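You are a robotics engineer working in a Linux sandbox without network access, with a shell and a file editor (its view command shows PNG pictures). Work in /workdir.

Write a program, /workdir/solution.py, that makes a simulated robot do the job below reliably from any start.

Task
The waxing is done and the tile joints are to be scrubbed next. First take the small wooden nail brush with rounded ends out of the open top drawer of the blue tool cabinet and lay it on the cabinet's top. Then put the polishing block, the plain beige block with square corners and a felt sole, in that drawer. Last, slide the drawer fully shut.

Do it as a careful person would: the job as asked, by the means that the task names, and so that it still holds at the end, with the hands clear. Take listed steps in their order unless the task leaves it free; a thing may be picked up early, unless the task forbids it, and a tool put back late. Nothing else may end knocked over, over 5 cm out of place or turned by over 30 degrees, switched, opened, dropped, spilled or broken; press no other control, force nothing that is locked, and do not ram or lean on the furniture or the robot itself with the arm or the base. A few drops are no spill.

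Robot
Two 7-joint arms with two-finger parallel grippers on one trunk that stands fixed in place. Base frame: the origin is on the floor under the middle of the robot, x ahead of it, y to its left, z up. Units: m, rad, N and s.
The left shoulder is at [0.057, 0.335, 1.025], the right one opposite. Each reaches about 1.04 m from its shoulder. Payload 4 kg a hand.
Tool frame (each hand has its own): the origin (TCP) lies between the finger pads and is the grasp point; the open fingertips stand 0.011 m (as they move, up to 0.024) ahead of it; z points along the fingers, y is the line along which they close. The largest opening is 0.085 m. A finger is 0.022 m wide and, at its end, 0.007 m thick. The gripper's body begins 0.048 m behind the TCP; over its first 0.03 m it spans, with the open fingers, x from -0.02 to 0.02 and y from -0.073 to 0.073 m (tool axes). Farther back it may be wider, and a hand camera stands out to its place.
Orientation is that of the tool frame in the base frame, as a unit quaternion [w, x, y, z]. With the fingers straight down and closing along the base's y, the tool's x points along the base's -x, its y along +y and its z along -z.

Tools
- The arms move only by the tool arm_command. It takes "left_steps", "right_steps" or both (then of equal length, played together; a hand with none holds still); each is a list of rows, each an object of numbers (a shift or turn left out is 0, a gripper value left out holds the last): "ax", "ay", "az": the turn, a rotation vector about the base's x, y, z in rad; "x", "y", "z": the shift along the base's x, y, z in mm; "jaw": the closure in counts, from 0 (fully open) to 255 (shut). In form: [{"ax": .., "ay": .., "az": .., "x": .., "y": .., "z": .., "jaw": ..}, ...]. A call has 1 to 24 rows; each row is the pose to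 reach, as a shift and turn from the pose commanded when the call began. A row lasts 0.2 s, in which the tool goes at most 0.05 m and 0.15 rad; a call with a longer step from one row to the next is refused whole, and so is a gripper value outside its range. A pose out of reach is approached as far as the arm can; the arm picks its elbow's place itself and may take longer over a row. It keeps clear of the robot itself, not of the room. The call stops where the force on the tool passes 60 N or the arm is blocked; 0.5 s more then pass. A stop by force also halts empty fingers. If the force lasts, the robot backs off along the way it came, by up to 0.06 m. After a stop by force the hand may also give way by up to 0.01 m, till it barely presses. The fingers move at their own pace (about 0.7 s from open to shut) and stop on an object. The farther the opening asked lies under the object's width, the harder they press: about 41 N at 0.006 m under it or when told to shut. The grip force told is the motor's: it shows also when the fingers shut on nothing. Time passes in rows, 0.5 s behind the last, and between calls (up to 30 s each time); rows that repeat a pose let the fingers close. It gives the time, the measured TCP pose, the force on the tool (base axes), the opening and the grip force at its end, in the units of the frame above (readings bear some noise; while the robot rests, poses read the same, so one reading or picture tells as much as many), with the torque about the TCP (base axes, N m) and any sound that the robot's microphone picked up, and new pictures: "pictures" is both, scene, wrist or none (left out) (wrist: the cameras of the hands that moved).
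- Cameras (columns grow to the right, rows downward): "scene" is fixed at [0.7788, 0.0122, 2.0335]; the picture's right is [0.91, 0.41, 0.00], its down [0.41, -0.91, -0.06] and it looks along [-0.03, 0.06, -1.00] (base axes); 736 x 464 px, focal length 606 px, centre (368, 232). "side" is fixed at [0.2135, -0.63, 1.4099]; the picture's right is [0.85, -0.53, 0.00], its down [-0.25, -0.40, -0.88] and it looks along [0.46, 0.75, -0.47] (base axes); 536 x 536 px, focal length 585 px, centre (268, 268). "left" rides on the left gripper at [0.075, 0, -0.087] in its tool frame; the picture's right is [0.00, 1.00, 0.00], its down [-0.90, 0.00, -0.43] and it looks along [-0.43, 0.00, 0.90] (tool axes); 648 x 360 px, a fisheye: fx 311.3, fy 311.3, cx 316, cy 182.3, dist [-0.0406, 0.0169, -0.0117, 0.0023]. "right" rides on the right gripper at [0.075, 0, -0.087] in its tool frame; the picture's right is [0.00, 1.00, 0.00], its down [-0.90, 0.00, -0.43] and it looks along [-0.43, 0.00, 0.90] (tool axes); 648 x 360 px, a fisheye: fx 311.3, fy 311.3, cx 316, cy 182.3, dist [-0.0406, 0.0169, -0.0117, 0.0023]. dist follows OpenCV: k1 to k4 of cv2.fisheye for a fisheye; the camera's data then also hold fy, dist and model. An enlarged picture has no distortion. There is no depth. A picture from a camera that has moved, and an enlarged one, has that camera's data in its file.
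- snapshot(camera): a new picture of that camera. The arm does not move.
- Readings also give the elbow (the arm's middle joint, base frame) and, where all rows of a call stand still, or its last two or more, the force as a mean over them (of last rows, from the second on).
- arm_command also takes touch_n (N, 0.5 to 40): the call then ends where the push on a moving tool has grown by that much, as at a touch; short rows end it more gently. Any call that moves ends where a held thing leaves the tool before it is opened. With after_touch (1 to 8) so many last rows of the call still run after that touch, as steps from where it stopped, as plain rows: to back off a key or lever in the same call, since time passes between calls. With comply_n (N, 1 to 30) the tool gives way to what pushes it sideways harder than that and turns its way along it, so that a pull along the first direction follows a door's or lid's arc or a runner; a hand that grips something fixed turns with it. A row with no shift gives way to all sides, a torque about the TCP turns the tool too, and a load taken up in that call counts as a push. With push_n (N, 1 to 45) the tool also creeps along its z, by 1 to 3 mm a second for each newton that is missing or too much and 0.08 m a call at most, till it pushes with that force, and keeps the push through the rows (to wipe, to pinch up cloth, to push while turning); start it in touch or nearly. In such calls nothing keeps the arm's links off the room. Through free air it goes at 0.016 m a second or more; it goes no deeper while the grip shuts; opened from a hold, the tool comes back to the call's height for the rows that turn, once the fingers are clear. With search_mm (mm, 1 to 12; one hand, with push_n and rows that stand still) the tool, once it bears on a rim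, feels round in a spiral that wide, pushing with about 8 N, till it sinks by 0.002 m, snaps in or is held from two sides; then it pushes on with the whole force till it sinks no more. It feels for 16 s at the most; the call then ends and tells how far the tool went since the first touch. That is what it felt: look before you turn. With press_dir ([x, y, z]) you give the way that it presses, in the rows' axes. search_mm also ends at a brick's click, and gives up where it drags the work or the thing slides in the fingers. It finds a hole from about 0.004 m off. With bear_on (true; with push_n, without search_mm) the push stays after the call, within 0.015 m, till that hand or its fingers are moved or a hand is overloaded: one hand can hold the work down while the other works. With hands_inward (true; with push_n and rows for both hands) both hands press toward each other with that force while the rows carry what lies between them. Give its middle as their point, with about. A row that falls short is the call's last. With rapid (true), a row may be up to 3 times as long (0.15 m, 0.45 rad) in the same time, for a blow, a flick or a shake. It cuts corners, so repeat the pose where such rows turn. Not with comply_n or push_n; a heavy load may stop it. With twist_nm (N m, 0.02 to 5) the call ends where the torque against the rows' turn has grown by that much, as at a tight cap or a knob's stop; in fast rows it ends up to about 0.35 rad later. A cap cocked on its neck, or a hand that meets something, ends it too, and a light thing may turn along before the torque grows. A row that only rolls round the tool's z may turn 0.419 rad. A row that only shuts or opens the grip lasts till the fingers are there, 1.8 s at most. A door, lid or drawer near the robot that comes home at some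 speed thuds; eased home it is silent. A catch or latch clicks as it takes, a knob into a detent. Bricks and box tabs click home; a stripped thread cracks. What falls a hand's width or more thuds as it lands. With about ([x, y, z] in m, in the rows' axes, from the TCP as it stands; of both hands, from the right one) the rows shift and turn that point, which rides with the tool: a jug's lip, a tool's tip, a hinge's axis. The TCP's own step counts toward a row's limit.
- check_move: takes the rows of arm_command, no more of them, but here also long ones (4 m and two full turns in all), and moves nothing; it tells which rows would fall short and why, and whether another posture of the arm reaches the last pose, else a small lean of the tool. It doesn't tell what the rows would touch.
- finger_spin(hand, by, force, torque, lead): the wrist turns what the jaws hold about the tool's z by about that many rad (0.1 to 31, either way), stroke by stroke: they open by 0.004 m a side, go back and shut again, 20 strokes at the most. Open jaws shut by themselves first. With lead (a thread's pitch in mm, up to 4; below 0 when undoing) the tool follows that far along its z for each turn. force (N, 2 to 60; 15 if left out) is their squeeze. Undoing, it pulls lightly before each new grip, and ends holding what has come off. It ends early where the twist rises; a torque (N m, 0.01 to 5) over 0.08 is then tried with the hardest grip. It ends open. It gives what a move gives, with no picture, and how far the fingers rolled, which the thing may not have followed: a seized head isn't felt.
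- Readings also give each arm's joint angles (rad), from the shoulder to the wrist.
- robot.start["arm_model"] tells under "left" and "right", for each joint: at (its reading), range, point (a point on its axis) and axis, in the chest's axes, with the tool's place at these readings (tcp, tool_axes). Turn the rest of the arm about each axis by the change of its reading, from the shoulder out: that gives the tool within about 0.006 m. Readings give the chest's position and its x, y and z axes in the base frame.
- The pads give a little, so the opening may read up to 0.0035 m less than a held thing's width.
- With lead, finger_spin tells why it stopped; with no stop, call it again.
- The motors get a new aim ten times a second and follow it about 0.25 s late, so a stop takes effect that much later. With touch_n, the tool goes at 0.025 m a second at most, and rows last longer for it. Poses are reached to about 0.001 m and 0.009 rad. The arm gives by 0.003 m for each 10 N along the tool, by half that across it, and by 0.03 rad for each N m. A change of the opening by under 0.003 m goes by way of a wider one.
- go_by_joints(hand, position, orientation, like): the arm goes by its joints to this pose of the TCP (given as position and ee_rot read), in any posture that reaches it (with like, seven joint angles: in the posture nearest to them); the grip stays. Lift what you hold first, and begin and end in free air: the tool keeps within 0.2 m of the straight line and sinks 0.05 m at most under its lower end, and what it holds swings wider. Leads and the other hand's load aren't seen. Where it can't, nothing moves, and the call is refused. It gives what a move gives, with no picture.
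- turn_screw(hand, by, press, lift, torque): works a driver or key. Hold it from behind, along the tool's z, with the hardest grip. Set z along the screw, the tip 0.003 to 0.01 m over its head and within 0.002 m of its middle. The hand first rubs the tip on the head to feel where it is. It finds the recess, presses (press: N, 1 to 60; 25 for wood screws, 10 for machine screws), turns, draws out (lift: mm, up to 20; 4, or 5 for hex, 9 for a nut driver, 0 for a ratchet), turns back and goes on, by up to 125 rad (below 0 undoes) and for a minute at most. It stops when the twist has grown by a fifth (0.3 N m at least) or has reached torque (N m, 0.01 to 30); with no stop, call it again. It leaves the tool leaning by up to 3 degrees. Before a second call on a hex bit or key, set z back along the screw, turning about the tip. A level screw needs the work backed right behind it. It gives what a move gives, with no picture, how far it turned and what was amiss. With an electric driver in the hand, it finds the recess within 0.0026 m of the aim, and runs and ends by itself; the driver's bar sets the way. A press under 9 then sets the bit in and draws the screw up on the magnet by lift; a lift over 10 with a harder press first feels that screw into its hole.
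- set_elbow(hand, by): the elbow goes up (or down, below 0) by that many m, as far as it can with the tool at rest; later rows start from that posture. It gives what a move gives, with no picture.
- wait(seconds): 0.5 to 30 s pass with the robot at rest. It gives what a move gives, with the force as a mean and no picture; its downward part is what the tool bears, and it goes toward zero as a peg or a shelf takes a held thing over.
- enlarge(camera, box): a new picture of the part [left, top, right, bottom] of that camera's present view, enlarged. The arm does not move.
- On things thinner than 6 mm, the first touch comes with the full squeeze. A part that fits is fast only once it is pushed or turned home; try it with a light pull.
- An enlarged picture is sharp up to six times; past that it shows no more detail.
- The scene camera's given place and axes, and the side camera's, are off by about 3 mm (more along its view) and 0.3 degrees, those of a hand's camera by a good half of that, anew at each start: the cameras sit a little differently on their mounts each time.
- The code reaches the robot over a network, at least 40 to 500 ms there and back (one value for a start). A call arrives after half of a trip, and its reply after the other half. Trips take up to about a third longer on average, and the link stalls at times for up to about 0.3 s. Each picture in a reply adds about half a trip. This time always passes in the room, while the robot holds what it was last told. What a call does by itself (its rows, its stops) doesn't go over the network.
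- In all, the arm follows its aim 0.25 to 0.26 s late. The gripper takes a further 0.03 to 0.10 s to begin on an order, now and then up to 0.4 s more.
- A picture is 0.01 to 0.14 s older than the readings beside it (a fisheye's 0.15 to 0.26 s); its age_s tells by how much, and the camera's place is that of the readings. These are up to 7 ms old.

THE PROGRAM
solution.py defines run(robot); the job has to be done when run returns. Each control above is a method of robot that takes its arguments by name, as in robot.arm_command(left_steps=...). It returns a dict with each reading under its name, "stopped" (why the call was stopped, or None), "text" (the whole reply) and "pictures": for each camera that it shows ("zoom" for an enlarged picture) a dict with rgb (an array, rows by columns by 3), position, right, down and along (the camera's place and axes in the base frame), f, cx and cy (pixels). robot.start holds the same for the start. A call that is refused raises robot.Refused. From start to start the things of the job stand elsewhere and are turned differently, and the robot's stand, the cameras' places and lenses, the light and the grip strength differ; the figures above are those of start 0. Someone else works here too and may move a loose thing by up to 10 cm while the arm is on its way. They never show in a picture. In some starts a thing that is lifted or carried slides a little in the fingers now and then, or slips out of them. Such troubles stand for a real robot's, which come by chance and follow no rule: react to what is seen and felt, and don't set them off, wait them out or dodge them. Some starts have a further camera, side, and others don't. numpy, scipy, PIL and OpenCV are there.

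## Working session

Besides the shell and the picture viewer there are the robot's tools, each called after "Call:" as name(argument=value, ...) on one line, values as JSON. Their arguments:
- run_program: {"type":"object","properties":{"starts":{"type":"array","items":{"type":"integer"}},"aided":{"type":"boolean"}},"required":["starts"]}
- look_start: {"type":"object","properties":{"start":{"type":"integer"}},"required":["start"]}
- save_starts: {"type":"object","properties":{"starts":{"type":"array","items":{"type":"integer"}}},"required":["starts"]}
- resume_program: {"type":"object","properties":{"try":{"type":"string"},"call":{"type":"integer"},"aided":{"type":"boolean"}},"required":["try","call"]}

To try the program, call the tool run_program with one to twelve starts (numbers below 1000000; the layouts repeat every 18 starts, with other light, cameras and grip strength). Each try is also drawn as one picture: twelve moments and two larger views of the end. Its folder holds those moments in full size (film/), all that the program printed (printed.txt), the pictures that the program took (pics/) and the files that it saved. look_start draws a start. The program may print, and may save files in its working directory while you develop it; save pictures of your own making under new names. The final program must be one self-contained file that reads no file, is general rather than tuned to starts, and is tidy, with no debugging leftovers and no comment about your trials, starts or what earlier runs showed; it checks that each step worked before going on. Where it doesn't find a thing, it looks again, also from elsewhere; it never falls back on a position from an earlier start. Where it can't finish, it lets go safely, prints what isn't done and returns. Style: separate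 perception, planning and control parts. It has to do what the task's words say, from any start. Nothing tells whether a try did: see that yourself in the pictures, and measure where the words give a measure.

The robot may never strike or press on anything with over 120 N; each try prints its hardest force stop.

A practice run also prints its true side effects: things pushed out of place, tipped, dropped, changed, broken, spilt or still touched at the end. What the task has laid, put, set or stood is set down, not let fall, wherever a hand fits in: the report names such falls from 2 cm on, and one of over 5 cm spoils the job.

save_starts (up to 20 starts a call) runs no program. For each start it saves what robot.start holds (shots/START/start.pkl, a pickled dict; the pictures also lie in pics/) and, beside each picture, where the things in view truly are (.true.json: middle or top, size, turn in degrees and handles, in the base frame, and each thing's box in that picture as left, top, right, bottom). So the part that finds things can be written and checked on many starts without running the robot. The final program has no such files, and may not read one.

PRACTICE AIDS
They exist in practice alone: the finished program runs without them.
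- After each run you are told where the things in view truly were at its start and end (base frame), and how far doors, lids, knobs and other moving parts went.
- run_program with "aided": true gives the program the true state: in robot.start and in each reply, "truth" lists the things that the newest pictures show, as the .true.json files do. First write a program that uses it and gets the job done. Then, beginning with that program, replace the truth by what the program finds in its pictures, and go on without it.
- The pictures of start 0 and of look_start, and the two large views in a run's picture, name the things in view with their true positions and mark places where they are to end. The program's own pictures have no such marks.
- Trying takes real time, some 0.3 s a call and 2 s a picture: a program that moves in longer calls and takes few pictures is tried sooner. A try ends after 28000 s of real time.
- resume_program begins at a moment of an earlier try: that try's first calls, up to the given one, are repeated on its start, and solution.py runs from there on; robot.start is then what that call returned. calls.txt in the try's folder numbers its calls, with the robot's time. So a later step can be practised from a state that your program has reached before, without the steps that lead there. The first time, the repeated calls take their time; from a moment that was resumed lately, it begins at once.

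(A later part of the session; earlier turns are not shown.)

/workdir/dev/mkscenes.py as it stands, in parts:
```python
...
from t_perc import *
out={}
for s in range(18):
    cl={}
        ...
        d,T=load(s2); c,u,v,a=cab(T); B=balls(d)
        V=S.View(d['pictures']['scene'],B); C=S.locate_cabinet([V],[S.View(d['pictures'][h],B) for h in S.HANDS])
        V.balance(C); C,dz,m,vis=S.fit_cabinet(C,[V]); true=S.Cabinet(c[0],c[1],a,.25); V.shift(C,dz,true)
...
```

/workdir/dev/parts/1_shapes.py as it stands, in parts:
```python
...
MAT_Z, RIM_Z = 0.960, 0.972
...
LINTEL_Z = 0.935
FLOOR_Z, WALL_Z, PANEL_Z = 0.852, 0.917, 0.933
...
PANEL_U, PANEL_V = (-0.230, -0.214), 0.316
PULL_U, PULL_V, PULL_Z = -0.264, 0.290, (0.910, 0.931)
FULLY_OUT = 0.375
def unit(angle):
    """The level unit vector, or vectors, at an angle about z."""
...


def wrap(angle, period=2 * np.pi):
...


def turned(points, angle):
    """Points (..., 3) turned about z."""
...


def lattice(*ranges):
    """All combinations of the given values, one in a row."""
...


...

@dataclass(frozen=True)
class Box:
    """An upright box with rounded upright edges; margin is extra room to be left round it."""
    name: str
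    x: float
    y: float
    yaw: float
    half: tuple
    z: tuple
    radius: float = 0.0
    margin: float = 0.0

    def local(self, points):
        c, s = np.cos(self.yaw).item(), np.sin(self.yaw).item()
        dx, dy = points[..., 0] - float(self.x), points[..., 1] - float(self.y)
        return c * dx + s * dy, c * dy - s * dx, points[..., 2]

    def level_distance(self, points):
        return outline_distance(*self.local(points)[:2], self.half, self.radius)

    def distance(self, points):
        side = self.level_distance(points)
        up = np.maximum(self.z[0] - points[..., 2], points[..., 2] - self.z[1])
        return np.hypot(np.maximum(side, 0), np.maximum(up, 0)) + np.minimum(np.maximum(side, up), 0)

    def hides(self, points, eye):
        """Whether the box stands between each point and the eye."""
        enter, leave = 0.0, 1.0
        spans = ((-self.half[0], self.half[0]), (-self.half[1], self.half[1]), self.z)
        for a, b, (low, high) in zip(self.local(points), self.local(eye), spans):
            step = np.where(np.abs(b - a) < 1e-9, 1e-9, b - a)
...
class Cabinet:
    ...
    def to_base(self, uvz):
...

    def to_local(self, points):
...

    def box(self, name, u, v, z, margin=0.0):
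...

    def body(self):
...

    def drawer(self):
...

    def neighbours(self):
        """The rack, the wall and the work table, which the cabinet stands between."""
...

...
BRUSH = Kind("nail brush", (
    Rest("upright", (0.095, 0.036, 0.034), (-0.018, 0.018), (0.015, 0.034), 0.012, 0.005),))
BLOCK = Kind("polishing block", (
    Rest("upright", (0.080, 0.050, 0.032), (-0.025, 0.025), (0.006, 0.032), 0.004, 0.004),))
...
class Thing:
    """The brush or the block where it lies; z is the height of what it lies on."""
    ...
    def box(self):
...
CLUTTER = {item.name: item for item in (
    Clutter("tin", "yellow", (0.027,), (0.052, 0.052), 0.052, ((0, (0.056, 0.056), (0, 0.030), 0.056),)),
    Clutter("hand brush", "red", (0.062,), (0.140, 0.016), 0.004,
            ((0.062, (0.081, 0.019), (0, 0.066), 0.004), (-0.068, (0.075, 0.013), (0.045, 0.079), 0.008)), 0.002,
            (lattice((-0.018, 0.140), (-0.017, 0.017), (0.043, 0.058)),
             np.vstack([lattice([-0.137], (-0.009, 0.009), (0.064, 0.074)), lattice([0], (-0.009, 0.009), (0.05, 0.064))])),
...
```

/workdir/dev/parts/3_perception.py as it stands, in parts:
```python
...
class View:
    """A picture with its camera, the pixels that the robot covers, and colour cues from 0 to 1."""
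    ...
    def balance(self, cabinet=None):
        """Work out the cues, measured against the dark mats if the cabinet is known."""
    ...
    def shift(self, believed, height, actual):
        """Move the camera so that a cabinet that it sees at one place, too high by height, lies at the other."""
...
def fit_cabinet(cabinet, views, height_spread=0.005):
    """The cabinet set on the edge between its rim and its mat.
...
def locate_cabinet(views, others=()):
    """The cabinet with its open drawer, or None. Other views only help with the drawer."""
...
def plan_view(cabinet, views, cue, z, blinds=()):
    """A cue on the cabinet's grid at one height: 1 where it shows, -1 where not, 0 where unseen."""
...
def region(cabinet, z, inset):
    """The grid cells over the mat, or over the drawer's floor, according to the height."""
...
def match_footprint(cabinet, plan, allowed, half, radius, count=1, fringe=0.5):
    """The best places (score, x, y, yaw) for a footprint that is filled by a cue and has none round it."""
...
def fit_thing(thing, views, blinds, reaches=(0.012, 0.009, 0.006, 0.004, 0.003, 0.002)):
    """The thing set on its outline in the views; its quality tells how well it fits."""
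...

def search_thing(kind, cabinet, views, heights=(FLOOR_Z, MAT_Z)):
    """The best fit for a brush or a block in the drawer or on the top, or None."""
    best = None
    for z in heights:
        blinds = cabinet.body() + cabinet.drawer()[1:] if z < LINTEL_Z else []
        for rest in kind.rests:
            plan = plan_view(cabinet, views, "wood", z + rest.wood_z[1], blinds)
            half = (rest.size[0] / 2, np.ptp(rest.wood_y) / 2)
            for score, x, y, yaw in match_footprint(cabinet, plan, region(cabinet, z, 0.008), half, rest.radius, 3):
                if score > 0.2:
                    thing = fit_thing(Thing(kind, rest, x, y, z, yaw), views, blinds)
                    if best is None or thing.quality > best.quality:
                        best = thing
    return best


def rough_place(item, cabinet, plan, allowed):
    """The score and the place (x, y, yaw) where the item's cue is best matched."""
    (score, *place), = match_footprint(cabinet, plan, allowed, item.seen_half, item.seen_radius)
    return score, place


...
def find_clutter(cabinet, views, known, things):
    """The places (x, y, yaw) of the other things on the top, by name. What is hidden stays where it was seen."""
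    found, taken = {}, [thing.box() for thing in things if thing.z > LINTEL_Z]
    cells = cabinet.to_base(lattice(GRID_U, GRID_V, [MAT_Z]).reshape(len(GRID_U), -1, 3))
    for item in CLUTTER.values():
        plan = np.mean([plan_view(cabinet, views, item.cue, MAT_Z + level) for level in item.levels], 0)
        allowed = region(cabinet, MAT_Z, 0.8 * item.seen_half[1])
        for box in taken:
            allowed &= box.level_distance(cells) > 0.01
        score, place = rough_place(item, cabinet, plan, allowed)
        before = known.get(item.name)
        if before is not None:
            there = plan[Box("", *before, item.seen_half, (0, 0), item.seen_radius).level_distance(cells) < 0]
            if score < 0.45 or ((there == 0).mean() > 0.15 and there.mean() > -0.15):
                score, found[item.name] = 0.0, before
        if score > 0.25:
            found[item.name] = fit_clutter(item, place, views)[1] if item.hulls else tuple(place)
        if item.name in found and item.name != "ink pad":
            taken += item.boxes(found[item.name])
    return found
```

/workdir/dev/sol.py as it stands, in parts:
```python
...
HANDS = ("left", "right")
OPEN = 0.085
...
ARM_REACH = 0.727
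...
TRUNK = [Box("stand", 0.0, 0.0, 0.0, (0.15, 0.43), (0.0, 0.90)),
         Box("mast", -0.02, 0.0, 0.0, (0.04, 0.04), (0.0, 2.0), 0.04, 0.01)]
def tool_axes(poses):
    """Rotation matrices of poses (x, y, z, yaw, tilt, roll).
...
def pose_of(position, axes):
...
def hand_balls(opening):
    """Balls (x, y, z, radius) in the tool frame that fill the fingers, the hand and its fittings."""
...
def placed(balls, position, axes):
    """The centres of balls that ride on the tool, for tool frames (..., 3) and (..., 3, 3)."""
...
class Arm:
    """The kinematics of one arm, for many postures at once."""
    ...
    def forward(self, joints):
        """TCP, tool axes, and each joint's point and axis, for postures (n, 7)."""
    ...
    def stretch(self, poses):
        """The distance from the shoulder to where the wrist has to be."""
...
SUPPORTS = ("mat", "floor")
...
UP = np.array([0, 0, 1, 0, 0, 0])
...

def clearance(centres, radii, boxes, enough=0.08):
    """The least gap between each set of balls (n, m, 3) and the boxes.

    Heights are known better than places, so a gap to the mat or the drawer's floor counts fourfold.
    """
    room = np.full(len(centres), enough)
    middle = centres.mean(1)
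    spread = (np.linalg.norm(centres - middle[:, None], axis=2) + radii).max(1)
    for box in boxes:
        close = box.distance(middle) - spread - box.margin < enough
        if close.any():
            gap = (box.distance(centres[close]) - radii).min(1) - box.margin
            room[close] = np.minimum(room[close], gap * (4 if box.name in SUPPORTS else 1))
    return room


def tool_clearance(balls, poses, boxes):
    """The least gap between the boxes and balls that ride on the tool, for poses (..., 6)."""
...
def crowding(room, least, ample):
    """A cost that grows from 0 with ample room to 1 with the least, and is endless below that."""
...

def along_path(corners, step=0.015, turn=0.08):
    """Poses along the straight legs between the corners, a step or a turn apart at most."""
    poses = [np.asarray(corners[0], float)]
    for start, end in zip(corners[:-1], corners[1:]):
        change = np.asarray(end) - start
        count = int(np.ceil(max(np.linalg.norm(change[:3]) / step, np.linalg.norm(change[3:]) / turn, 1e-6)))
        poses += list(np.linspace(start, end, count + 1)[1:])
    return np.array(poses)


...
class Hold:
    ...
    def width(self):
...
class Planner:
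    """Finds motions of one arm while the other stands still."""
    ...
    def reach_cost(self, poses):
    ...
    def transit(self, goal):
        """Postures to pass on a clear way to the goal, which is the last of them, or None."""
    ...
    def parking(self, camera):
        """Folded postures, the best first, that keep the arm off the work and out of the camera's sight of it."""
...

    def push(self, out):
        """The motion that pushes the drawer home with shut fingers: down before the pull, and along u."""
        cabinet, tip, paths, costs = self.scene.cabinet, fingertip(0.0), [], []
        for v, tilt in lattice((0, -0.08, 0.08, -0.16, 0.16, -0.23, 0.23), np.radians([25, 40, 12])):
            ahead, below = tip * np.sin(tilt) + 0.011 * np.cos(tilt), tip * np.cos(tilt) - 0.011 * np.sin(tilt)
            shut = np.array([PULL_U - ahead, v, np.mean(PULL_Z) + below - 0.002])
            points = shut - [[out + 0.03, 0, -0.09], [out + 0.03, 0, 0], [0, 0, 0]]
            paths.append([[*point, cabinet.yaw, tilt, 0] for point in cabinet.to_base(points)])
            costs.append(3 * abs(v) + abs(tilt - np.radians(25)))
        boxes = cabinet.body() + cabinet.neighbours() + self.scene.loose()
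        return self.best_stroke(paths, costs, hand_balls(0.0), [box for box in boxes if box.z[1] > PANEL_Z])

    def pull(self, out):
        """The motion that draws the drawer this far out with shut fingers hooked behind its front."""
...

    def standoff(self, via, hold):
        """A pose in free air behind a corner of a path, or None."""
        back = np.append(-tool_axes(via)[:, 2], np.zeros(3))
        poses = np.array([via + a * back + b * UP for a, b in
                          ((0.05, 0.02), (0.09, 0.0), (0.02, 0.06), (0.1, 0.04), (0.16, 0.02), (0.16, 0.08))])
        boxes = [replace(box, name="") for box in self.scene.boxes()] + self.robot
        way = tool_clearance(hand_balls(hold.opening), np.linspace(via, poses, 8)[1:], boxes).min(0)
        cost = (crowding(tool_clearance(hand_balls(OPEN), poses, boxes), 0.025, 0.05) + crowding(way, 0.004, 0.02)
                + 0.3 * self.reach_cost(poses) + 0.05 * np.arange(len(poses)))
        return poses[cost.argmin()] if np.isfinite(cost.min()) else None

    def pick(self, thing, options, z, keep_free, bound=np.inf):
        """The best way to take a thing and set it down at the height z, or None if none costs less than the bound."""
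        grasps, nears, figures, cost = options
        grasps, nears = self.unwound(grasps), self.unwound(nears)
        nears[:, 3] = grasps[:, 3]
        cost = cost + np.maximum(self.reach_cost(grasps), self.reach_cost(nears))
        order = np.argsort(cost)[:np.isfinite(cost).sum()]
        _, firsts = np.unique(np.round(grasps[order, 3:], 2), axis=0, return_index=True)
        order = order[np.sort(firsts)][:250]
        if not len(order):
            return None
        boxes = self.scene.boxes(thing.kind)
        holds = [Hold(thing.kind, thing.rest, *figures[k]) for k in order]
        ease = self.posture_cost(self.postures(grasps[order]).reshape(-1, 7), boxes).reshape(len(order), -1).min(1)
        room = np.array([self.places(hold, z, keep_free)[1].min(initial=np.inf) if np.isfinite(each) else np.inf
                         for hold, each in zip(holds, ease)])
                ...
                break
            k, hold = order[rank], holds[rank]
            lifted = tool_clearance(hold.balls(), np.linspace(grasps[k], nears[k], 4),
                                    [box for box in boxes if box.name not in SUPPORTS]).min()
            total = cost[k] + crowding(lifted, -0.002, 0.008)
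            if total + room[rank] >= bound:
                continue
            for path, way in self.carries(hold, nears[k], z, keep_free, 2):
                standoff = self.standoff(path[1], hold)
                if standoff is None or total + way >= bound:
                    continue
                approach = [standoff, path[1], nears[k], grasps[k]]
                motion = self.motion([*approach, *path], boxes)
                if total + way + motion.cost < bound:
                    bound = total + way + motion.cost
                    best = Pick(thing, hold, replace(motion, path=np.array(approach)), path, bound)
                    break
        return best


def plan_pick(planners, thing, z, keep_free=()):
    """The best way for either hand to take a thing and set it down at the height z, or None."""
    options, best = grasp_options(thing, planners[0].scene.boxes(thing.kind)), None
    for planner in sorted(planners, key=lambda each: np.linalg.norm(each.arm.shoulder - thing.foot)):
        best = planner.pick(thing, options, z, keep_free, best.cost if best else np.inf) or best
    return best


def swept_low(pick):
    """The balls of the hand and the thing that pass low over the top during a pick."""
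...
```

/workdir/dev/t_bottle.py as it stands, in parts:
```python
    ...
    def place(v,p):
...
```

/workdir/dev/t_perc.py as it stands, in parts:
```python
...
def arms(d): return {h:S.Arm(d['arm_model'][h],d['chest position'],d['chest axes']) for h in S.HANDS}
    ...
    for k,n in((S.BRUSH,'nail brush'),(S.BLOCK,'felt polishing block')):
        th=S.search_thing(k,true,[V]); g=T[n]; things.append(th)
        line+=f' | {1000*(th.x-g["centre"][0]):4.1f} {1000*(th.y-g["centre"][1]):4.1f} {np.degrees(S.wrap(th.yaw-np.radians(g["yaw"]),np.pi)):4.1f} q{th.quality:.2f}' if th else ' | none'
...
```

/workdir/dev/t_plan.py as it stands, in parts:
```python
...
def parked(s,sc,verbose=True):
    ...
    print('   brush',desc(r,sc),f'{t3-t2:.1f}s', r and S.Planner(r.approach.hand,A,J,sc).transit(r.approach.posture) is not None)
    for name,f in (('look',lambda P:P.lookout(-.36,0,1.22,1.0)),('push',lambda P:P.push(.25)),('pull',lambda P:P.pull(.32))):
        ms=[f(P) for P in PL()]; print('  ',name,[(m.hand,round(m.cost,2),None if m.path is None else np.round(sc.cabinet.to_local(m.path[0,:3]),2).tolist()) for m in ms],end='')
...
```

```bash
cd /workdir
cat > dev/build.sh <<'E'
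cd /workdir; cat dev/parts/[0-9]*.py > dev/sol.py
case "$1" in dev) ;; log) cat dev/sol.py dev/hook.py > solution.py;; *) cp dev/sol.py solution.py;; esac
E
cat > dev/parts/5_control.py <<'E'
# ======================================================================================
# Control
# ======================================================================================

JAW_OPENINGS, JAW_COUNTS = (0.0, 0.002, 0.0382, 0.0526, 0.0853), (255, 240, 140, 100, 0)
ROW_KEYS = ("x", "y", "z", "ax", "ay", "az")


class Trouble(Exception):
    """A step that can't be finished."""


class Driver:
    """Moves the arms and the fingers, takes pictures, and keeps the newest readings."""

    def __init__(self, robot):
        self.robot, self.reading = robot, robot.start
        self.arms = {hand: Arm(robot.start["arm_model"][hand], robot.start["chest position"],
                               robot.start["chest axes"]) for hand in HANDS}

    def joints(self, hand):
        return np.array(self.reading[f"{hand}_joint angles"], float)

    def opening(self, hand):
        return self.reading[f"{hand}_opening"]

    def frame(self, hand):
        w, x, y, z = self.reading[f"{hand}_ee_rot"]
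        return np.array(self.reading[f"{hand}_position"], float), Rotation.from_quat([x, y, z, w])

    def pose(self, hand):
        position, rotation = self.frame(hand)
        return pose_of(position, rotation.as_matrix())

    def balls(self):
        return np.vstack([self.arms[hand].balls(self.joints(hand), self.opening(hand)) for hand in HANDS])

    def picture(self, camera):
        return self.robot.snapshot(camera=camera)["pictures"][camera]

    def jaws(self, hand, opening):
        counts = round(float(np.interp(opening, JAW_OPENINGS, JAW_COUNTS)))
        self.reading = self.robot.arm_command(**{f"{hand}_steps": [{"jaw": counts}]})
        return self.opening(hand)

    def play(self, hand, poses, **options):
        """Pass through poses, one in a row. Tells whether the last one was reached with no stop."""
        for first in range(0, len(poses), 24):
            part = poses[first:first + 24]
            position, rotation = self.frame(hand)
            turns = (Rotation.from_matrix(tool_axes(part)) * rotation.inv()).as_rotvec()
            rows = np.column_stack([1000 * (part[:, :3] - position), turns]).tolist()
            self.reading = self.robot.arm_command(**{f"{hand}_steps": [dict(zip(ROW_KEYS, row)) for row in rows]},
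                                                  **options)
            position, rotation = self.frame(hand)
            askew = (Rotation.from_matrix(tool_axes(part[-1])) * rotation.inv()).magnitude()
            if self.reading["stopped"] or np.linalg.norm(position - part[-1, :3]) > 0.005 or askew > 0.06:
                return False
        return True

    def move(self, hand, corners, step=0.025, **options):
        """Go along straight legs, coming to rest at each corner. Tells whether the end was reached."""
        last = self.pose(hand)
        last[3] = corners[0][3] + wrap(last[3] - corners[0][3])
        for corner in corners:
            if np.abs(corner - last) @ [1, 1, 1, 0.05, 0.05, 0.05] > 0.0015:
                if not self.play(hand, along_path([last, corner], step, 3.5 * step)[1:], **options):
                    return False
                last = corner
        return True

    def feel(self, hand, goal, force, fine=0.02):
        """Go slowly toward a pose, more slowly over the last stretch. Tells whether a touch ended the move."""
        start = self.pose(hand)
        start[3] = goal[3] + wrap(start[3] - goal[3])
        share = min(1.0, fine / max(np.linalg.norm(goal[:3] - start[:3]), 1e-6))
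        slow = goal + share * (start - goal)
        poses = np.vstack([along_path([start, slow], 0.005)[1:], along_path([slow, goal], 0.002)[1:]])
        self.play(hand, poses, touch_n=force)
        return bool(self.reading["stopped"])

    def travel(self, hand, postures):
        """Go by the joints through postures, in stages short enough to keep to the planned way."""
        arm = self.arms[hand]
        for goal in postures:
            start = self.joints(hand)
            count = int(np.ceil(max(np.abs(goal - start)[:6].max() / 0.7, abs(goal - start)[6] / 2.0)))
            for stage in np.linspace(start, goal, count + 1)[1:]:
                (position,), (axes,), _, _ = arm.forward(stage[None])
                x, y, z, w = Rotation.from_matrix(axes).as_quat().tolist()
                try:
                    self.reading = self.robot.go_by_joints(hand=hand, position=position.tolist(),
                                                           orientation=[w, x, y, z], like=stage.tolist())
                except self.robot.Refused:
                    return False
                if self.reading["stopped"] or np.abs(self.joints(hand) - stage).max() > 0.5:
                    return False
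        return True


E
cat > dev/parts/6_job.py <<'E'
# ======================================================================================
# The job
# ======================================================================================

SURE = 0.55
LOOKOUTS = ((-0.36, 0.0, 1.22, 1.0), (-0.36, -0.16, 1.2, 0.9), (-0.36, 0.16, 1.2, 0.9),
            (-0.40, 0.0, 1.14, 0.4), (-0.45, 0.0, 1.06, 0.95))


class Job:
    def __init__(self, robot):
        self.driver = Driver(robot)
        self.fixed = [name for name in ("scene", "side") if name in robot.start["pictures"]]
        self.scene = None
        self.corrections = {}
        self.parks = {}
        self.parked = set()
        self.holding = {}
        self.way_back = {}
        self.failed = []

    # ---- looking ----

    def view(self, camera):
        balls = [self.driver.balls()]
        for hand, hold in self.holding.items():
            position, rotation = self.driver.frame(hand)
            balls.append(np.column_stack([placed(hold.balls(), position, rotation.as_matrix()),
                                          hold.balls()[:, 3] + 0.012]))
        view = View(self.driver.picture(camera), np.vstack(balls))
        if camera in self.corrections:
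            view.shift(*self.corrections[camera])
        if self.scene:
            view.balance(self.scene.cabinet)
        return view

    def look(self, cameras):
        """Bring the scene up to date from new pictures. Gives the names of the things that were seen."""
        return self.update([self.view(camera) for camera in cameras])

    def update(self, views):
        scene, seen = self.scene, set()
        for kind in (BRUSH, BLOCK):
            if any(hold.kind == kind for hold in self.holding.values()):
                continue
            thing = track_thing(kind, scene, views)
            if thing and thing.quality > SURE:
                scene.things[kind.name] = thing
                seen.add(kind.name)
        scene.clutter = find_clutter(scene.cabinet, views, scene.clutter, scene.things.values())
        return seen

    def find_cabinet(self):
        """Find the cabinet from where the arms are, or else with the hands drawn back."""
        for _ in range(4):
            fixed, moving = ([self.view(camera) for camera in cameras] for cameras in (self.fixed, HANDS))
            cabinet = (locate_cabinet(fixed[:1], moving) or locate_cabinet(fixed[1:], moving)
                       or locate_cabinet(moving, fixed))
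            if cabinet:
                self.scene = Scene(cabinet)
                for view in fixed:
                    view.balance(cabinet)
                self.update(fixed[:1])
                self.camera = fixed[0].eye
                return
            for hand, arm in self.driver.arms.items():
                pose = self.driver.pose(hand)
                pose[:3] += 0.15 * (arm.shoulder - pose[:3]) * [1, 1, 0] + [0, 0, 0.03]
                self.driver.move(hand, [pose], touch_n=10)
        raise Trouble("the cabinet with its open drawer is not to be seen")

    def survey(self):
        """Measure the cabinet with a hand camera, which is the more exact, and set the fixed cameras by it."""
        fixed = {camera: self.view(camera) for camera in self.fixed}
        for lookout in LOOKOUTS[:3]:
            hand = self.go_to_lookout(lookout)
            if hand is None:
                continue
            view = self.view(hand)
            cabinet, _, matched, visible = fit_cabinet(self.scene.cabinet, [view], 0.001)
            if matched > 0.6 and visible > 0.45:
                break
        else:
            raise Trouble("the cabinet could not be measured")
        for camera, each in fixed.items():
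            believed, height, matched, visible = fit_cabinet(cabinet, [each])
            if matched > 0.5 and visible > 0.3:
                self.corrections[camera] = (believed, height, cabinet)
                each.shift(believed, height, cabinet)
        views = [view, fixed["scene"]]
        self.scene = Scene(replace(cabinet, out=measure_drawer(cabinet, views, 0.1)[0]))
        self.update(views)

    def go_to_lookout(self, lookout):
        motion = self.best_motion(lambda planner: planner.lookout(*lookout))
        return motion.hand if self.engage(motion) else None

    def find(self, kind):
        """Look for a thing: from where the hands are, then with them out of the way, then from elsewhere."""
        if kind.name in self.look(["scene", *(hand for hand in HANDS if hand not in self.parked)]):
            return self.scene.things[kind.name]
        self.park_all()
        if kind.name in self.look(self.corrections):
            return self.scene.things[kind.name]
        self.scene.things.pop(kind.name, None)
        for _ in range(2):
            for lookout in LOOKOUTS:
                hand = self.go_to_lookout(lookout)
                if hand and kind.name in self.look([hand]):
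                    return self.scene.things[kind.name]
            if not self.pull_drawer(0.1):
                break
        raise Trouble(f"the {kind.name} is not to be found")

    # ---- getting about ----

    def planner(self, hand, scene=None):
        """A planner for one hand that takes the other to be parked, once it has a place for that."""
        joints = {each: self.parks[each] if each != hand and each in self.parks else self.driver.joints(each)
                  for each in HANDS}
        return Planner(hand, self.driver.arms, joints, scene or self.scene)

    def best_motion(self, plan):
        return min((plan(self.planner(hand)) for hand in HANDS),
                   key=lambda motion: motion.cost + 0.2 * (motion.hand in self.parked))

    def travel(self, hand, posture):
        """Take an arm through free air to a posture. Tells whether it got there."""
        self.withdraw(hand)
        self.parked.discard(hand)
        for _ in range(3):
            joints = {each: self.driver.joints(each) for each in HANDS}
            way = Planner(hand, self.driver.arms, joints, self.scene).transit(posture)
            if way is None:
                return False
            if self.driver.travel(hand, way):
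                return True
        return False

    def withdraw(self, hand):
        """Take the hand out from among the things, by the way that was noted for it."""
        corners = self.way_back.pop(hand, None)
        if corners is not None:
            self.driver.move(hand, corners)

    def park(self, hand):
        if hand in self.parked:
            return True
        self.withdraw(hand)
        for posture in [self.parks[hand]] if hand in self.parks else self.planner(hand).parking(self.camera):
            if self.travel(hand, posture):
                self.parks[hand] = self.driver.joints(hand)
                self.parked.add(hand)
                return True
        return False

    def park_all(self):
        if not all([self.park(hand) for hand in HANDS]) and not all(self.park(hand) for hand in HANDS):
            raise Trouble("an arm has no clear way")

    def engage(self, motion, opening=OPEN):
        """Park the other arm and bring this one to the start of a motion. Tells whether that worked."""
        if not np.isfinite(motion.cost) or not all(self.park(hand) for hand in HANDS if hand != motion.hand):
            return False
        if not self.travel(motion.hand, motion.posture):
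            if not (self.park(motion.hand) and self.travel(motion.hand, motion.posture)):
                return False
        if abs(self.driver.opening(motion.hand) - opening) > 0.003:
            self.driver.jaws(motion.hand, opening)
        return True

    # ---- moving a thing ----

    def plan(self, scene, thing, z):
        """The best pick of a thing, and the room on the top that the block's pick will need afterwards."""
        keep_free, block = (), scene.things.get(BLOCK.name)
        if thing.kind == BRUSH and block:
            later = plan_pick([self.planner(hand, scene) for hand in HANDS], block, FLOOR_Z, (), self.failed)
            keep_free = swept_low(later) if later else ()
        return plan_pick([self.planner(hand, scene) for hand in HANDS], thing, z, keep_free, self.failed), keep_free

    def transfer(self, kind, z):
        """Move a thing to the top or into the drawer, trying again till it has been set down and seen there."""
        for _ in range(10):
            thing = self.find(kind)
            pick, keep_free = self.plan(self.scene, thing, z)
            if self.make_room(thing, z, pick):
                continue
            if pick is None:
                raise Trouble(f"there is no safe way to take the {kind.name}")
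            pick = self.approach(pick)
            if pick and self.grasp(pick) and self.carry(pick, z, keep_free) and self.lies_at(kind, z):
                return
        raise Trouble(f"the {kind.name} could not be moved")

    def make_room(self, thing, z, pick):
        """Draw the drawer farther out if a thing in it is then much easier to take. Tells whether that was done."""
        cost = pick.cost if pick else np.inf
        if thing.z > LINTEL_Z or cost < 3.5:
            return False
        cabinet, by = self.scene.cabinet, 0.07
        x, y, _ = thing.foot - by * unit(cabinet.yaw)
        moved = replace(thing, x=x, y=y)
        scene = Scene(replace(cabinet, out=cabinet.out + by), self.scene.clutter,
                      {**self.scene.things, thing.kind.name: moved})
        other, _ = self.plan(scene, moved, z)
        return bool(other) and other.cost < cost - 1 and self.pull_drawer(by)

    def approach(self, pick):
        """Bring the open hand just over the thing, looking on the way. Gives the corrected pick, or None."""
        hand, name = pick.approach.hand, pick.thing.kind.name
        if not self.engage(pick.approach, pick.hold.opening):
            self.failed.append(pick)
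            return None
        for stage in (1, 2):
            views = [self.view(hand), self.view("scene")]
            if name not in self.update(views):
                return None
            close = fit_thing(self.scene.things[name], views[:1], self.scene.blinds(pick.thing), (0.005, 0.003, 0.002))
            pick = self.planner(hand).adjusted(pick, close if close.quality > SURE else self.scene.things[name])
            if pick is None:
                return None
            standoff, via, near, _ = pick.approach.path
            self.way_back[hand] = [via, standoff]
            if not self.driver.move(hand, [via, near][stage - 1:]):
                self.failed.append(pick)
                return None
        return pick

    def grasp(self, pick):
        """Go down round the thing and close on it. Tells whether the fingers hold something of its width."""
        hand, hold = pick.approach.hand, pick.hold
        near, grasp = pick.approach.path[2:]
        self.way_back[hand] = [near, *self.way_back[hand]]
        self.driver.feel(hand, grasp, 5.0, fine=0.008)
        if np.linalg.norm(self.driver.pose(hand)[:3] - grasp[:3]) < 0.005:
            if -0.006 < self.driver.jaws(hand, 0.0) - hold.width < 0.008:
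                self.holding[hand] = hold
                del self.scene.things[hold.kind.name]
                return True
            self.driver.jaws(hand, hold.opening)
        self.failed.append(pick)
        self.withdraw(hand)
        return False

    def keeps_hold(self, hand):
        """Whether the thing is still in the fingers; if it is gone, the hand backs away."""
        hold = self.holding[hand]
        if self.driver.opening(hand) > 0.6 * hold.width:
            return True
        del self.holding[hand]
        self.way_back[hand] = self.planner(hand).way_out(self.driver.pose(hand), 0.0)
        self.withdraw(hand)
        self.driver.jaws(hand, OPEN)
        return False

    def carry(self, pick, z, keep_free):
        """Lift the held thing, carry it to a free place and set it down. Tells whether it got there."""
        hand, hold, driver = pick.approach.hand, pick.hold, self.driver
        driver.move(hand, pick.carry[:1], 0.012)
        path = pick.carry
        for blocked in range(3):
            if not self.keeps_hold(hand):
                return False
            self.look(["scene", hand])
            planner = self.planner(hand)
            if path is None or not planner.still_clear(hold, path):
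                path = planner.carry(hold, driver.pose(hand), z, keep_free).path
            if path is None:
                break
            arrived = driver.move(hand, path[:-1], 0.02)
            if not self.keeps_hold(hand):
                return False
            if arrived and self.set_down(hand, path, z, 0.013 if blocked == 0 else 0.03):
                return True
            keep_free, path = [*keep_free, (*hold.thing(path[-1], z).foot, 0.04)], None
        raise Trouble(f"there is no way to set the {hold.kind.name} down")

    def set_down(self, hand, path, z, most):
        """Lower the held thing till it touches and let go, unless it stands higher than that much."""
        hold, driver, (above, place) = self.holding[hand], self.driver, path[-2:]
        driver.feel(hand, place - 0.012 * UP, 2.5)
        if driver.pose(hand)[2] > place[2] + 0.004:
            driver.feel(hand, place, 9.0)
        if driver.opening(hand) < 0.6 * hold.width or driver.pose(hand)[2] > place[2] + most:
            driver.move(hand, [above], 0.012)
            return False
        driver.jaws(hand, hold.opening)
        del self.holding[hand]
        self.scene.things[hold.kind.name] = hold.thing(place, z)
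        driver.move(hand, [above], 0.012)
        self.way_back[hand] = [path[-3], *self.planner(hand).way_out(path[-3], hold.opening)]
        self.withdraw(hand)
        return True

    def lies_at(self, kind, z):
        return self.find(kind).z == z

    # ---- the drawer ----

    def pull_drawer(self, by):
        """Draw the drawer farther out, if there is room for that. Tells whether it moved."""
        cabinet = self.scene.cabinet
        wider = replace(cabinet, out=min(cabinet.out + by, FULLY_OUT - 0.02))
        if wider.out < cabinet.out + 0.02 or not clear_of_trunk(wider):
            return False
        if not any(np.isfinite(self.planner(hand, replace(self.scene, cabinet=wider)).push().cost) for hand in HANDS):
            return False
        motion = self.best_motion(lambda planner: planner.pull(wider.out))
        if not self.engage(motion, 0.0):
            return False
        hand, (over, behind, drawn) = motion.hand, motion.path
        if not self.driver.feel(hand, behind, 5.0, fine=0.004):
            self.driver.feel(hand, drawn, 20.0, fine=0.004)
        free = self.driver.pose(hand)
        free[:3] += 0.012 * unit(cabinet.yaw)
        self.driver.move(hand, [free, free + (over - behind)])
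        self.driver.jaws(hand, OPEN)
        out, _ = measure_drawer(cabinet, [self.view(hand), self.view("scene")], 0.1)
        self.scene.move_drawer(out)
        return out > cabinet.out + 0.01

    def shut_drawer(self):
        """Push the drawer home gently, till both the fingers' place and the pictures show it shut."""
        for force in (12.0, 20.0, 30.0):
            cabinet = self.scene.cabinet
            motion = self.best_motion(Planner.push)
            if not self.engage(motion, 0.0):
                raise Trouble("the drawer's pull is out of reach")
            hand, (over, before, shut) = motion.hand, motion.path
            inward = np.append(unit(cabinet.yaw), np.zeros(3))
            if not self.driver.feel(hand, before, 5.0, fine=0.004):
                self.driver.feel(hand, shut + 0.008 * inward, force, fine=0.04)
            reached = self.driver.pose(hand)
            left = (shut - reached) @ inward
            back = reached - min(0.05, (reached - before) @ inward) * inward
            self.driver.move(hand, [back, back + over - before])
            out, plain = measure_drawer(cabinet, [self.view(hand), self.view("scene")])
            if left < 0.007 and (out < 0.008 or plain < 0.2):
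                self.scene.move_drawer(0.0)
                return
            self.scene.move_drawer(out if plain > 0.2 else left)
        raise Trouble("the drawer does not shut")

    # ---- the whole ----

    def steps(self):
        """The task's steps in their order, each with what is left undone if it fails."""
        return (("the nail brush is not on the cabinet's top", self.lay_brush),
                ("the polishing block is not in the drawer", lambda: self.transfer(BLOCK, FLOOR_Z)),
                ("the drawer is not shut", self.shut_drawer))

    def lay_brush(self):
        self.find_cabinet()
        self.park_all()
        self.survey()
        self.transfer(BRUSH, MAT_Z)

    def let_go(self):
        """Set down whatever is held right where it is, and take the hands away."""
        for hand, hold in list(self.holding.items()):
            high = self.driver.pose(hand)
            self.driver.feel(hand, high - (high[2] - FLOOR_Z) * UP, 3.0)
            self.driver.jaws(hand, hold.opening)
            self.way_back[hand] = [high]
            del self.holding[hand]
        if self.scene:
            for hand in HANDS:
                self.park(hand)


def run(robot):
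    job = Job(robot)
    steps = job.steps()
    for done, (_, step) in enumerate(steps):
        try:
            step()
        except (Trouble, robot.Refused) as trouble:
            print(f"Not finished, as {trouble}: " + "; ".join(undone for undone, _ in steps[done:]) + ".")
            break
    try:
        job.let_go()
    except robot.Refused as trouble:
        print(f"The hands could not be taken away: {trouble}")
E
python - <<'E'
p='dev/parts/4_planning.py'; s=open(p).read()
a=s.index("@dataclass\nclass Scene"); b=s.index("def clearance")
s=s[:a]+s[b:]
s=s.replace('''def along_path(''','''def clear_of_trunk(cabinet):
    """Whether the drawer's front keeps its distance from the robot's stand."""
    front = cabinet.to_base(lattice([PULL_U - cabinet.out], np.linspace(-PANEL_V, PANEL_V, 30), [0.89]))
    return clearance(front[None], np.zeros(len(front)), TRUNK)[0] > 0.015


def along_path(''')
s=s.replace('''    def push(self, out):''','''    def push(self):''').replace("points = shut - [[out + 0.03, 0, -0.09], [out + 0.03, 0, 0], [0, 0, 0]]","points = shut - [[cabinet.out + 0.03, 0, -0.09], [cabinet.out + 0.03, 0, 0], [0, 0, 0]]")
a=s.index("    def standoff(self"); b=s.index("    def pick(self")
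s=s[:a]+'''    def way_out(self, pose, opening):
        """A pose in free air behind or over the given one, in a list that is empty if there is none."""
        back = np.append(-tool_axes(pose)[:, 2], np.zeros(3))
        poses = np.array([pose + a * back + b * UP for a, b in
                          ((0.05, 0.02), (0.09, 0.0), (0.02, 0.06), (0.1, 0.04), (0.16, 0.02), (0.16, 0.08), (0, 0.16))])
        boxes = [replace(box, name="") for box in self.scene.boxes()] + self.robot
        way = tool_clearance(hand_balls(opening), np.linspace(pose, poses, 8)[1:], boxes).min(0)
        cost = (crowding(tool_clearance(hand_balls(OPEN), poses, boxes), 0.025, 0.05) + crowding(way, 0.004, 0.02)
                + 0.3 * self.reach_cost(poses) + 0.05 * np.arange(len(poses)))
        return [poses[cost.argmin()]] if np.isfinite(cost.min()) else []

    def still_clear(self, hold, path):
        """Whether a carry that was planned earlier is still free, and its place too."""
        boxes, poses = self.scene.boxes(hold.kind), along_path(path)
        return (tool_clearance(hold.hand(), poses, boxes).min() > 0.001
                and tool_clearance(hold.balls(), poses, [box for box in boxes if box.name not in SUPPORTS]).min() > -0.002)

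    def adjusted(self, pick, thing):
        """The pick moved along with a new measure of its thing, or None if it has to be planned anew."""
        old = pick.thing
        turn = wrap(thing.yaw - old.yaw, np.pi)
        if thing.rest != old.rest or np.linalg.norm(thing.foot - old.foot) > 0.012 or abs(turn) > 0.14:
            return None
        path, carry = pick.approach.path.copy(), pick.carry.copy()
        path[2:, :3] = turned(path[2:, :3] - old.foot, turn) + thing.foot
        path[2:, 3] += turn
        carry[0] = path[2]
        room = tool_clearance(pick.hold.hand(), along_path(path), self.scene.boxes(thing.kind)).min()
        if room < 0.0005 or self.arm.stretch(path).max() > ARM_REACH + 0.004:
            return None
        return replace(pick, thing=thing, approach=replace(pick.approach, path=path), carry=carry)

'''+s[b:]
s=s.replace('''                standoff = self.standoff(path[1], hold)
                if standoff is None or total + way >= bound:
                    continue
                approach = [standoff, path[1], nears[k], grasps[k]]''','''                standoff = self.way_out(path[1], hold.opening)
                if not standoff or total + way >= bound:
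                    continue
                approach = [*standoff, path[1], nears[k], grasps[k]]''')
s=s.replace("def pick(self, thing, options, z, keep_free, bound=np.inf):","def pick(self, thing, options, z, keep_free, failed, bound):")
s=s.replace('''        order = np.argsort(cost)[:np.isfinite(cost).sum()]
        _, firsts''','''        for earlier in failed:
            if earlier.approach.hand == self.hand:
                cost = cost + 1.5 * (np.abs(grasps - earlier.approach.path[-1]) @ [8, 8, 8, 1, 0.5, 1] < 0.5)
        order = np.argsort(cost)[:np.isfinite(cost).sum()]
        _, firsts''')
s=s.replace('''def plan_pick(planners, thing, z, keep_free=()):
    """The best way for either hand to take a thing and set it down at the height z, or None."""''','''def plan_pick(planners, thing, z, keep_free=(), failed=()):
    """The best way for either hand to take a thing and set it down at the height z, or None.

    Grasps like those of picks that have failed cost more.
    """''').replace("planner.pick(thing, options, z, keep_free, best.cost","planner.pick(thing, options, z, keep_free, failed, best.cost")
open(p,'w').write(s)

p='dev/parts/1_shapes.py'; s=open(p).read()
s+='''@dataclass
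class Scene:
    """What is known of the cabinet, and by name of the things and the clutter on it and in it."""
    cabinet: Cabinet
    clutter: dict = field(default_factory=dict)
    things: dict = field(default_factory=dict)

    def loose(self, without=None):
        return ([box for name, place in self.clutter.items() for box in CLUTTER[name].boxes(place)]
                + [thing.box() for thing in self.things.values() if thing.kind != without])

    def boxes(self, without=None):
        return self.cabinet.body() + self.cabinet.drawer() + self.cabinet.neighbours() + self.loose(without)

    def blinds(self, thing):
        """What may stand between a camera and a thing."""
        if thing.z < LINTEL_Z:
            return self.cabinet.body() + self.cabinet.drawer()[1:]
        return [box for box in self.loose(thing.kind) if box.z[1] > MAT_Z + 0.02]

    def move_drawer(self, out):
        """Note that the drawer is now this far out, with what lies in it."""
        dx, dy, _ = (self.cabinet.out - out) * unit(self.cabinet.yaw)
        self.cabinet = replace(self.cabinet, out=out)
        for name, thing in self.things.items():
            if thing.z < LINTEL_Z:
                self.things[name] = replace(thing, x=thing.x + dx, y=thing.y + dy)


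'''
open(p,'w').write(s)

p='dev/parts/3_perception.py'; s=open(p).read()
a=s.index("def search_thing("); b=s.index("def rough_place")
s=s[:a]+'''def search_thing(kind, scene, views):
    """The best fit for a brush or a block anywhere in the drawer or on the top, or None."""
    cabinet, best = scene.cabinet, None
    for z, rest in itertools.product((FLOOR_Z, MAT_Z), kind.rests):
        blinds = scene.blinds(Thing(kind, rest, 0, 0, z, 0))
        plan = plan_view(cabinet, views, "wood", z + rest.wood_z[1], blinds if z < LINTEL_Z else ())
        half = (rest.size[0] / 2, np.ptp(rest.wood_y) / 2)
        for score, x, y, yaw in match_footprint(cabinet, plan, region(cabinet, z, 0.008), half, rest.radius, 3):
            if score > 0.2:
                thing = fit_thing(Thing(kind, rest, x, y, z, yaw), views, blinds)
                if best is None or thing.quality > best.quality:
                    best = thing
    return best


def track_thing(kind, scene, views):
    """The thing where it was last seen if it still fits there well, else the best fit anywhere."""
    fits = []
    if kind.name in scene.things:
        before = scene.things[kind.name]
        fits.append(fit_thing(before, views, scene.blinds(before)))
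    if not fits or fits[0].quality < 0.8:
        fits.append(search_thing(kind, scene, views))
    return max(filter(None, fits), key=lambda thing: thing.quality, default=None)


'''+s[b:]
s=s.replace('''            if score < 0.45 or ((there == 0).mean() > 0.15 and there.mean() > -0.15):''','''            stays = np.hypot(place[0] - before[0], place[1] - before[1]) < max(0.012, item.blur)
            if stays or score < 0.45 or ((there == 0).mean() > 0.15 and there.mean() > -0.15):''')
open(p,'w').write(s)
E
sed -i 's/P.push(.25)/P.push()/' dev/t_plan.py
sed -i 's/S.search_thing(k,true,\[V\])/S.search_thing(k,S.Scene(true),[V])/' dev/t_perc.py
cat > dev/hook.py <<'E'


# ---- dev logging (not in the final file) ----
import time as _time, pickle as _pickle
np.set_printoptions(precision=3, suppress=True, linewidth=200)
_S = {"truth": {}, "n": 0}
def _loc(job, t):
    return f"{t.kind.name[:5]}/{t.rest.name} uv{job.scene.cabinet.to_local(t.foot)} xy({t.x:.4f},{t.y:.4f}) yaw{np.degrees(t.yaw):.1f} q{t.quality:.2f}" + _err(t)
def _err(t):
    g = _S["truth"].get({"nail brush": "nail brush"}.get(t.kind.name, "felt polishing block"))
    if not g: return ""
    return f" ERR({1000*(t.x-g['centre'][0]):.1f},{1000*(t.y-g['centre'][1]):.1f},{np.degrees(wrap(t.yaw-np.radians(g['yaw']),np.pi)):.1f}) z{g['centre'][2]} tilt{g.get('tilt')}"
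def _desc(p):
    if p is None: return "NONE"
    g = p.approach.path[-1]; pl = p.carry[-1]
    return f"{p.approach.hand} c{p.cost:.1f} yaw{np.degrees(g[3]):.0f} sk{np.degrees(wrap(g[3]-p.thing.yaw,np.pi)):.0f} t{np.degrees(g[4]):.0f} r{np.degrees(g[5]):.0f} ah{p.hold.ahead*1000:.0f} z{(g[2]-p.thing.z)*1000:.0f} o{p.hold.opening*1000:.0f} -> {pl[:4]}"
def _wrap(cls, name, after):
    f = getattr(cls, name)
    def g(self, *a, **k):
        t = _time.process_time(); r = f(self, *a, **k); after(self, r, _time.process_time() - t, *a); return r
    setattr(cls, name, g)
def _t(job): return f"[{job.driver.reading['time_s']:.0f}]"
_wrap(Job, "update", lambda j, r, t, v: print(_t(j), f"update({len(v)}) {t:.1f}s", [_loc(j, j.scene.things[n]) for n in sorted(r)], {n: j.scene.cabinet.to_local([*p[:2], 0])[:2].round(3).tolist() + [round(float(np.degrees(wrap(p[2] - j.scene.cabinet.yaw))))] for n, p in j.scene.clutter.items() if _S.get(n) != p and not _S.update({n: p})}))
_wrap(Job, "plan", lambda j, r, t, *a: print(_t(j), f"PLAN {t:.1f}s", _desc(r[0])))
_wrap(Job, "survey", lambda j, r, t: print(_t(j), "survey", j.scene.cabinet, {c: (round(1000 * (b.x - a.x), 1), round(1000 * (b.y - a.y), 1), round(1000 * h, 1)) for c, (b, h, a) in j.corrections.items()}))
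for _n in ("approach", "grasp", "carry", "set_down", "pull_drawer", "lies_at", "shut_drawer"):
    _wrap(Job, _n, lambda j, r, t, *a, _n=_n: print(_t(j), _n, "->", _desc(r) if isinstance(r, Pick) else r))
_wrap(Job, "travel", lambda j, r, t, h, q: r or print(_t(j), "TRAVEL FAILED", h, q, j.driver.joints(h)))
_wrap(Driver, "jaws", lambda d, r, t, h, o: print(f"    jaws {h} {o:.3f} -> {r} F{d.reading[h+'_force']} grip {d.reading[h+'_grip_force']}"))
_wrap(Driver, "feel", lambda d, r, t, h, g, *a: print(f"    feel {r} miss {1000*(d.pose(h)[:3]-g[:3])} F{d.reading[h+'_force']} {d.reading['stopped']} {d.reading.get('heard') or ''}"))
_wrap(Driver, "play", lambda d, r, t, h, p: r or d.reading["stopped"] and "touch" in d.reading["stopped"] or print(f"    PLAY FAILED miss {1000*(d.pose(h)[:3]-p[-1,:3])} {d.reading['stopped']} open {d.opening(h)} q{d.joints(h)}", d.reading["text"][-300:].replace("\n", " | ")))
_wrap(Driver, "travel", lambda d, r, t, h, w: (not r or np.abs(d.joints(h) - w[-1]).max() > .1) and print(f"    travel {r} {len(w)} off {d.joints(h)-w[-1]} {d.reading['stopped']}"))
_md = measure_drawer
def measure_drawer(c, v, least=0.0):
    r = _md(c, v, least)
    if least == 0: print("    drawer", r)
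    return r
def _picture(self, camera):
    o = self.robot.snapshot(camera=camera); tr = o.get("truth") or []
    _S["truth"].update({t["name"]: t for t in (tr["things"] if isinstance(tr, dict) else tr)})
    return o["pictures"][camera]
Driver.picture = _picture
_view_init = View.__init__
def _vi(self, picture, robot_balls=()):
    _view_init(self, picture, robot_balls); self.raw = (picture, np.array(robot_balls))
View.__init__ = _vi
_upd = Job.update
def _update(self, views):
    sc = self.scene; _S["n"] += 1
    d = dict(cab=tuple(vars(sc.cabinet).values()), clutter=dict(sc.clutter), truth=dict(_S["truth"]), holding=[h.kind.name for h in self.holding.values()],
             things={n: (t.rest.name, t.x, t.y, t.z, t.yaw) for n, t in sc.things.items()}, reading={k: v for k, v in self.driver.reading.items() if k not in ("pictures", "arm_model")},
             views=[({**v.raw[0], "rgb": cv2.imencode(".png", np.asarray(v.raw[0]["rgb"]))[1], "position": v.eye, "right": v.axes[0], "down": v.axes[1], "along": v.axes[2]}, v.raw[1]) for v in views])
    _pickle.dump(d, open(f"look{_S['n']:02d}.pkl", "wb"))
    return _upd(self, views)
Job.update = _update
E
sh dev/build.sh log; python -c "import solution"; python dev/t_plan.py 0 4
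```

```text
0
   park left 1 [-1.6  -0.05  0.    1.07  0.    1.85  0.  ] [0.05 0.66 1.31]
   park right 1 [-0.6  -0.05  0.    1.62  0.    1.57  0.  ] [ 0.3  -0.49  1.14]
   block r c2.2 yaw45 sk-30 t38 r-9 ah5 z31 o85 -> [-303. -197.] yaw23 h1.043 mc0.3 1.6s True
   brush l c1.4 yaw-17 sk0 t15 r0 ah15 z40 o61 -> [-162.  284.] yaw4 h1.015 mc0.0 1.9s True
   look [('left', np.float64(0.05), [-0.36, 0.0, 1.22]), ('right', np.float64(0.03), [-0.36, 0.0, 1.22])]   push [('left', np.float64(0.05), [-0.56, 0.0, 1.03]), ('right', np.float64(0.04), [-0.56, 0.0, 1.03])]   pull [('left', np.float64(0.04), [-0.43, 0.0, 1.03]), ('right', np.float64(0.03), [-0.43, 0.0, 1.03])] 0.3s
4
   park left 1 [-1.6  -0.05  0.    1.07  0.    1.85  0.  ] [0.05 0.66 1.31]
   park right 1 [-0.6  -0.05  0.    1.62  0.    1.57  0.  ] [ 0.3  -0.49  1.14]
   block l c0.9 yaw2 sk0 t38 r0 ah5 z38 o75 -> [-303.  -58.] yaw-28 h1.048 mc0.0 2.2s True
   brush r c1.7 yaw87 sk-0 t53 r0 ah6 z26 o61 -> [  -9. -150.] yaw-2 h1.031 mc0.2 7.7s True
   look [('left', np.float64(0.05), [-0.36, 0.0, 1.22]), ('right', np.float64(0.03), [-0.36, 0.0, 1.22])]   push [('left', np.float64(0.05), [-0.56, 0.0, 1.03]), ('right', np.float64(0.04), [-0.56, 0.0, 1.03])]   pull [('left', np.float64(0.04), [-0.43, 0.0, 1.03]), ('right', np.float64(0.03), [-0.43, 0.0, 1.03])] 0.3s
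```

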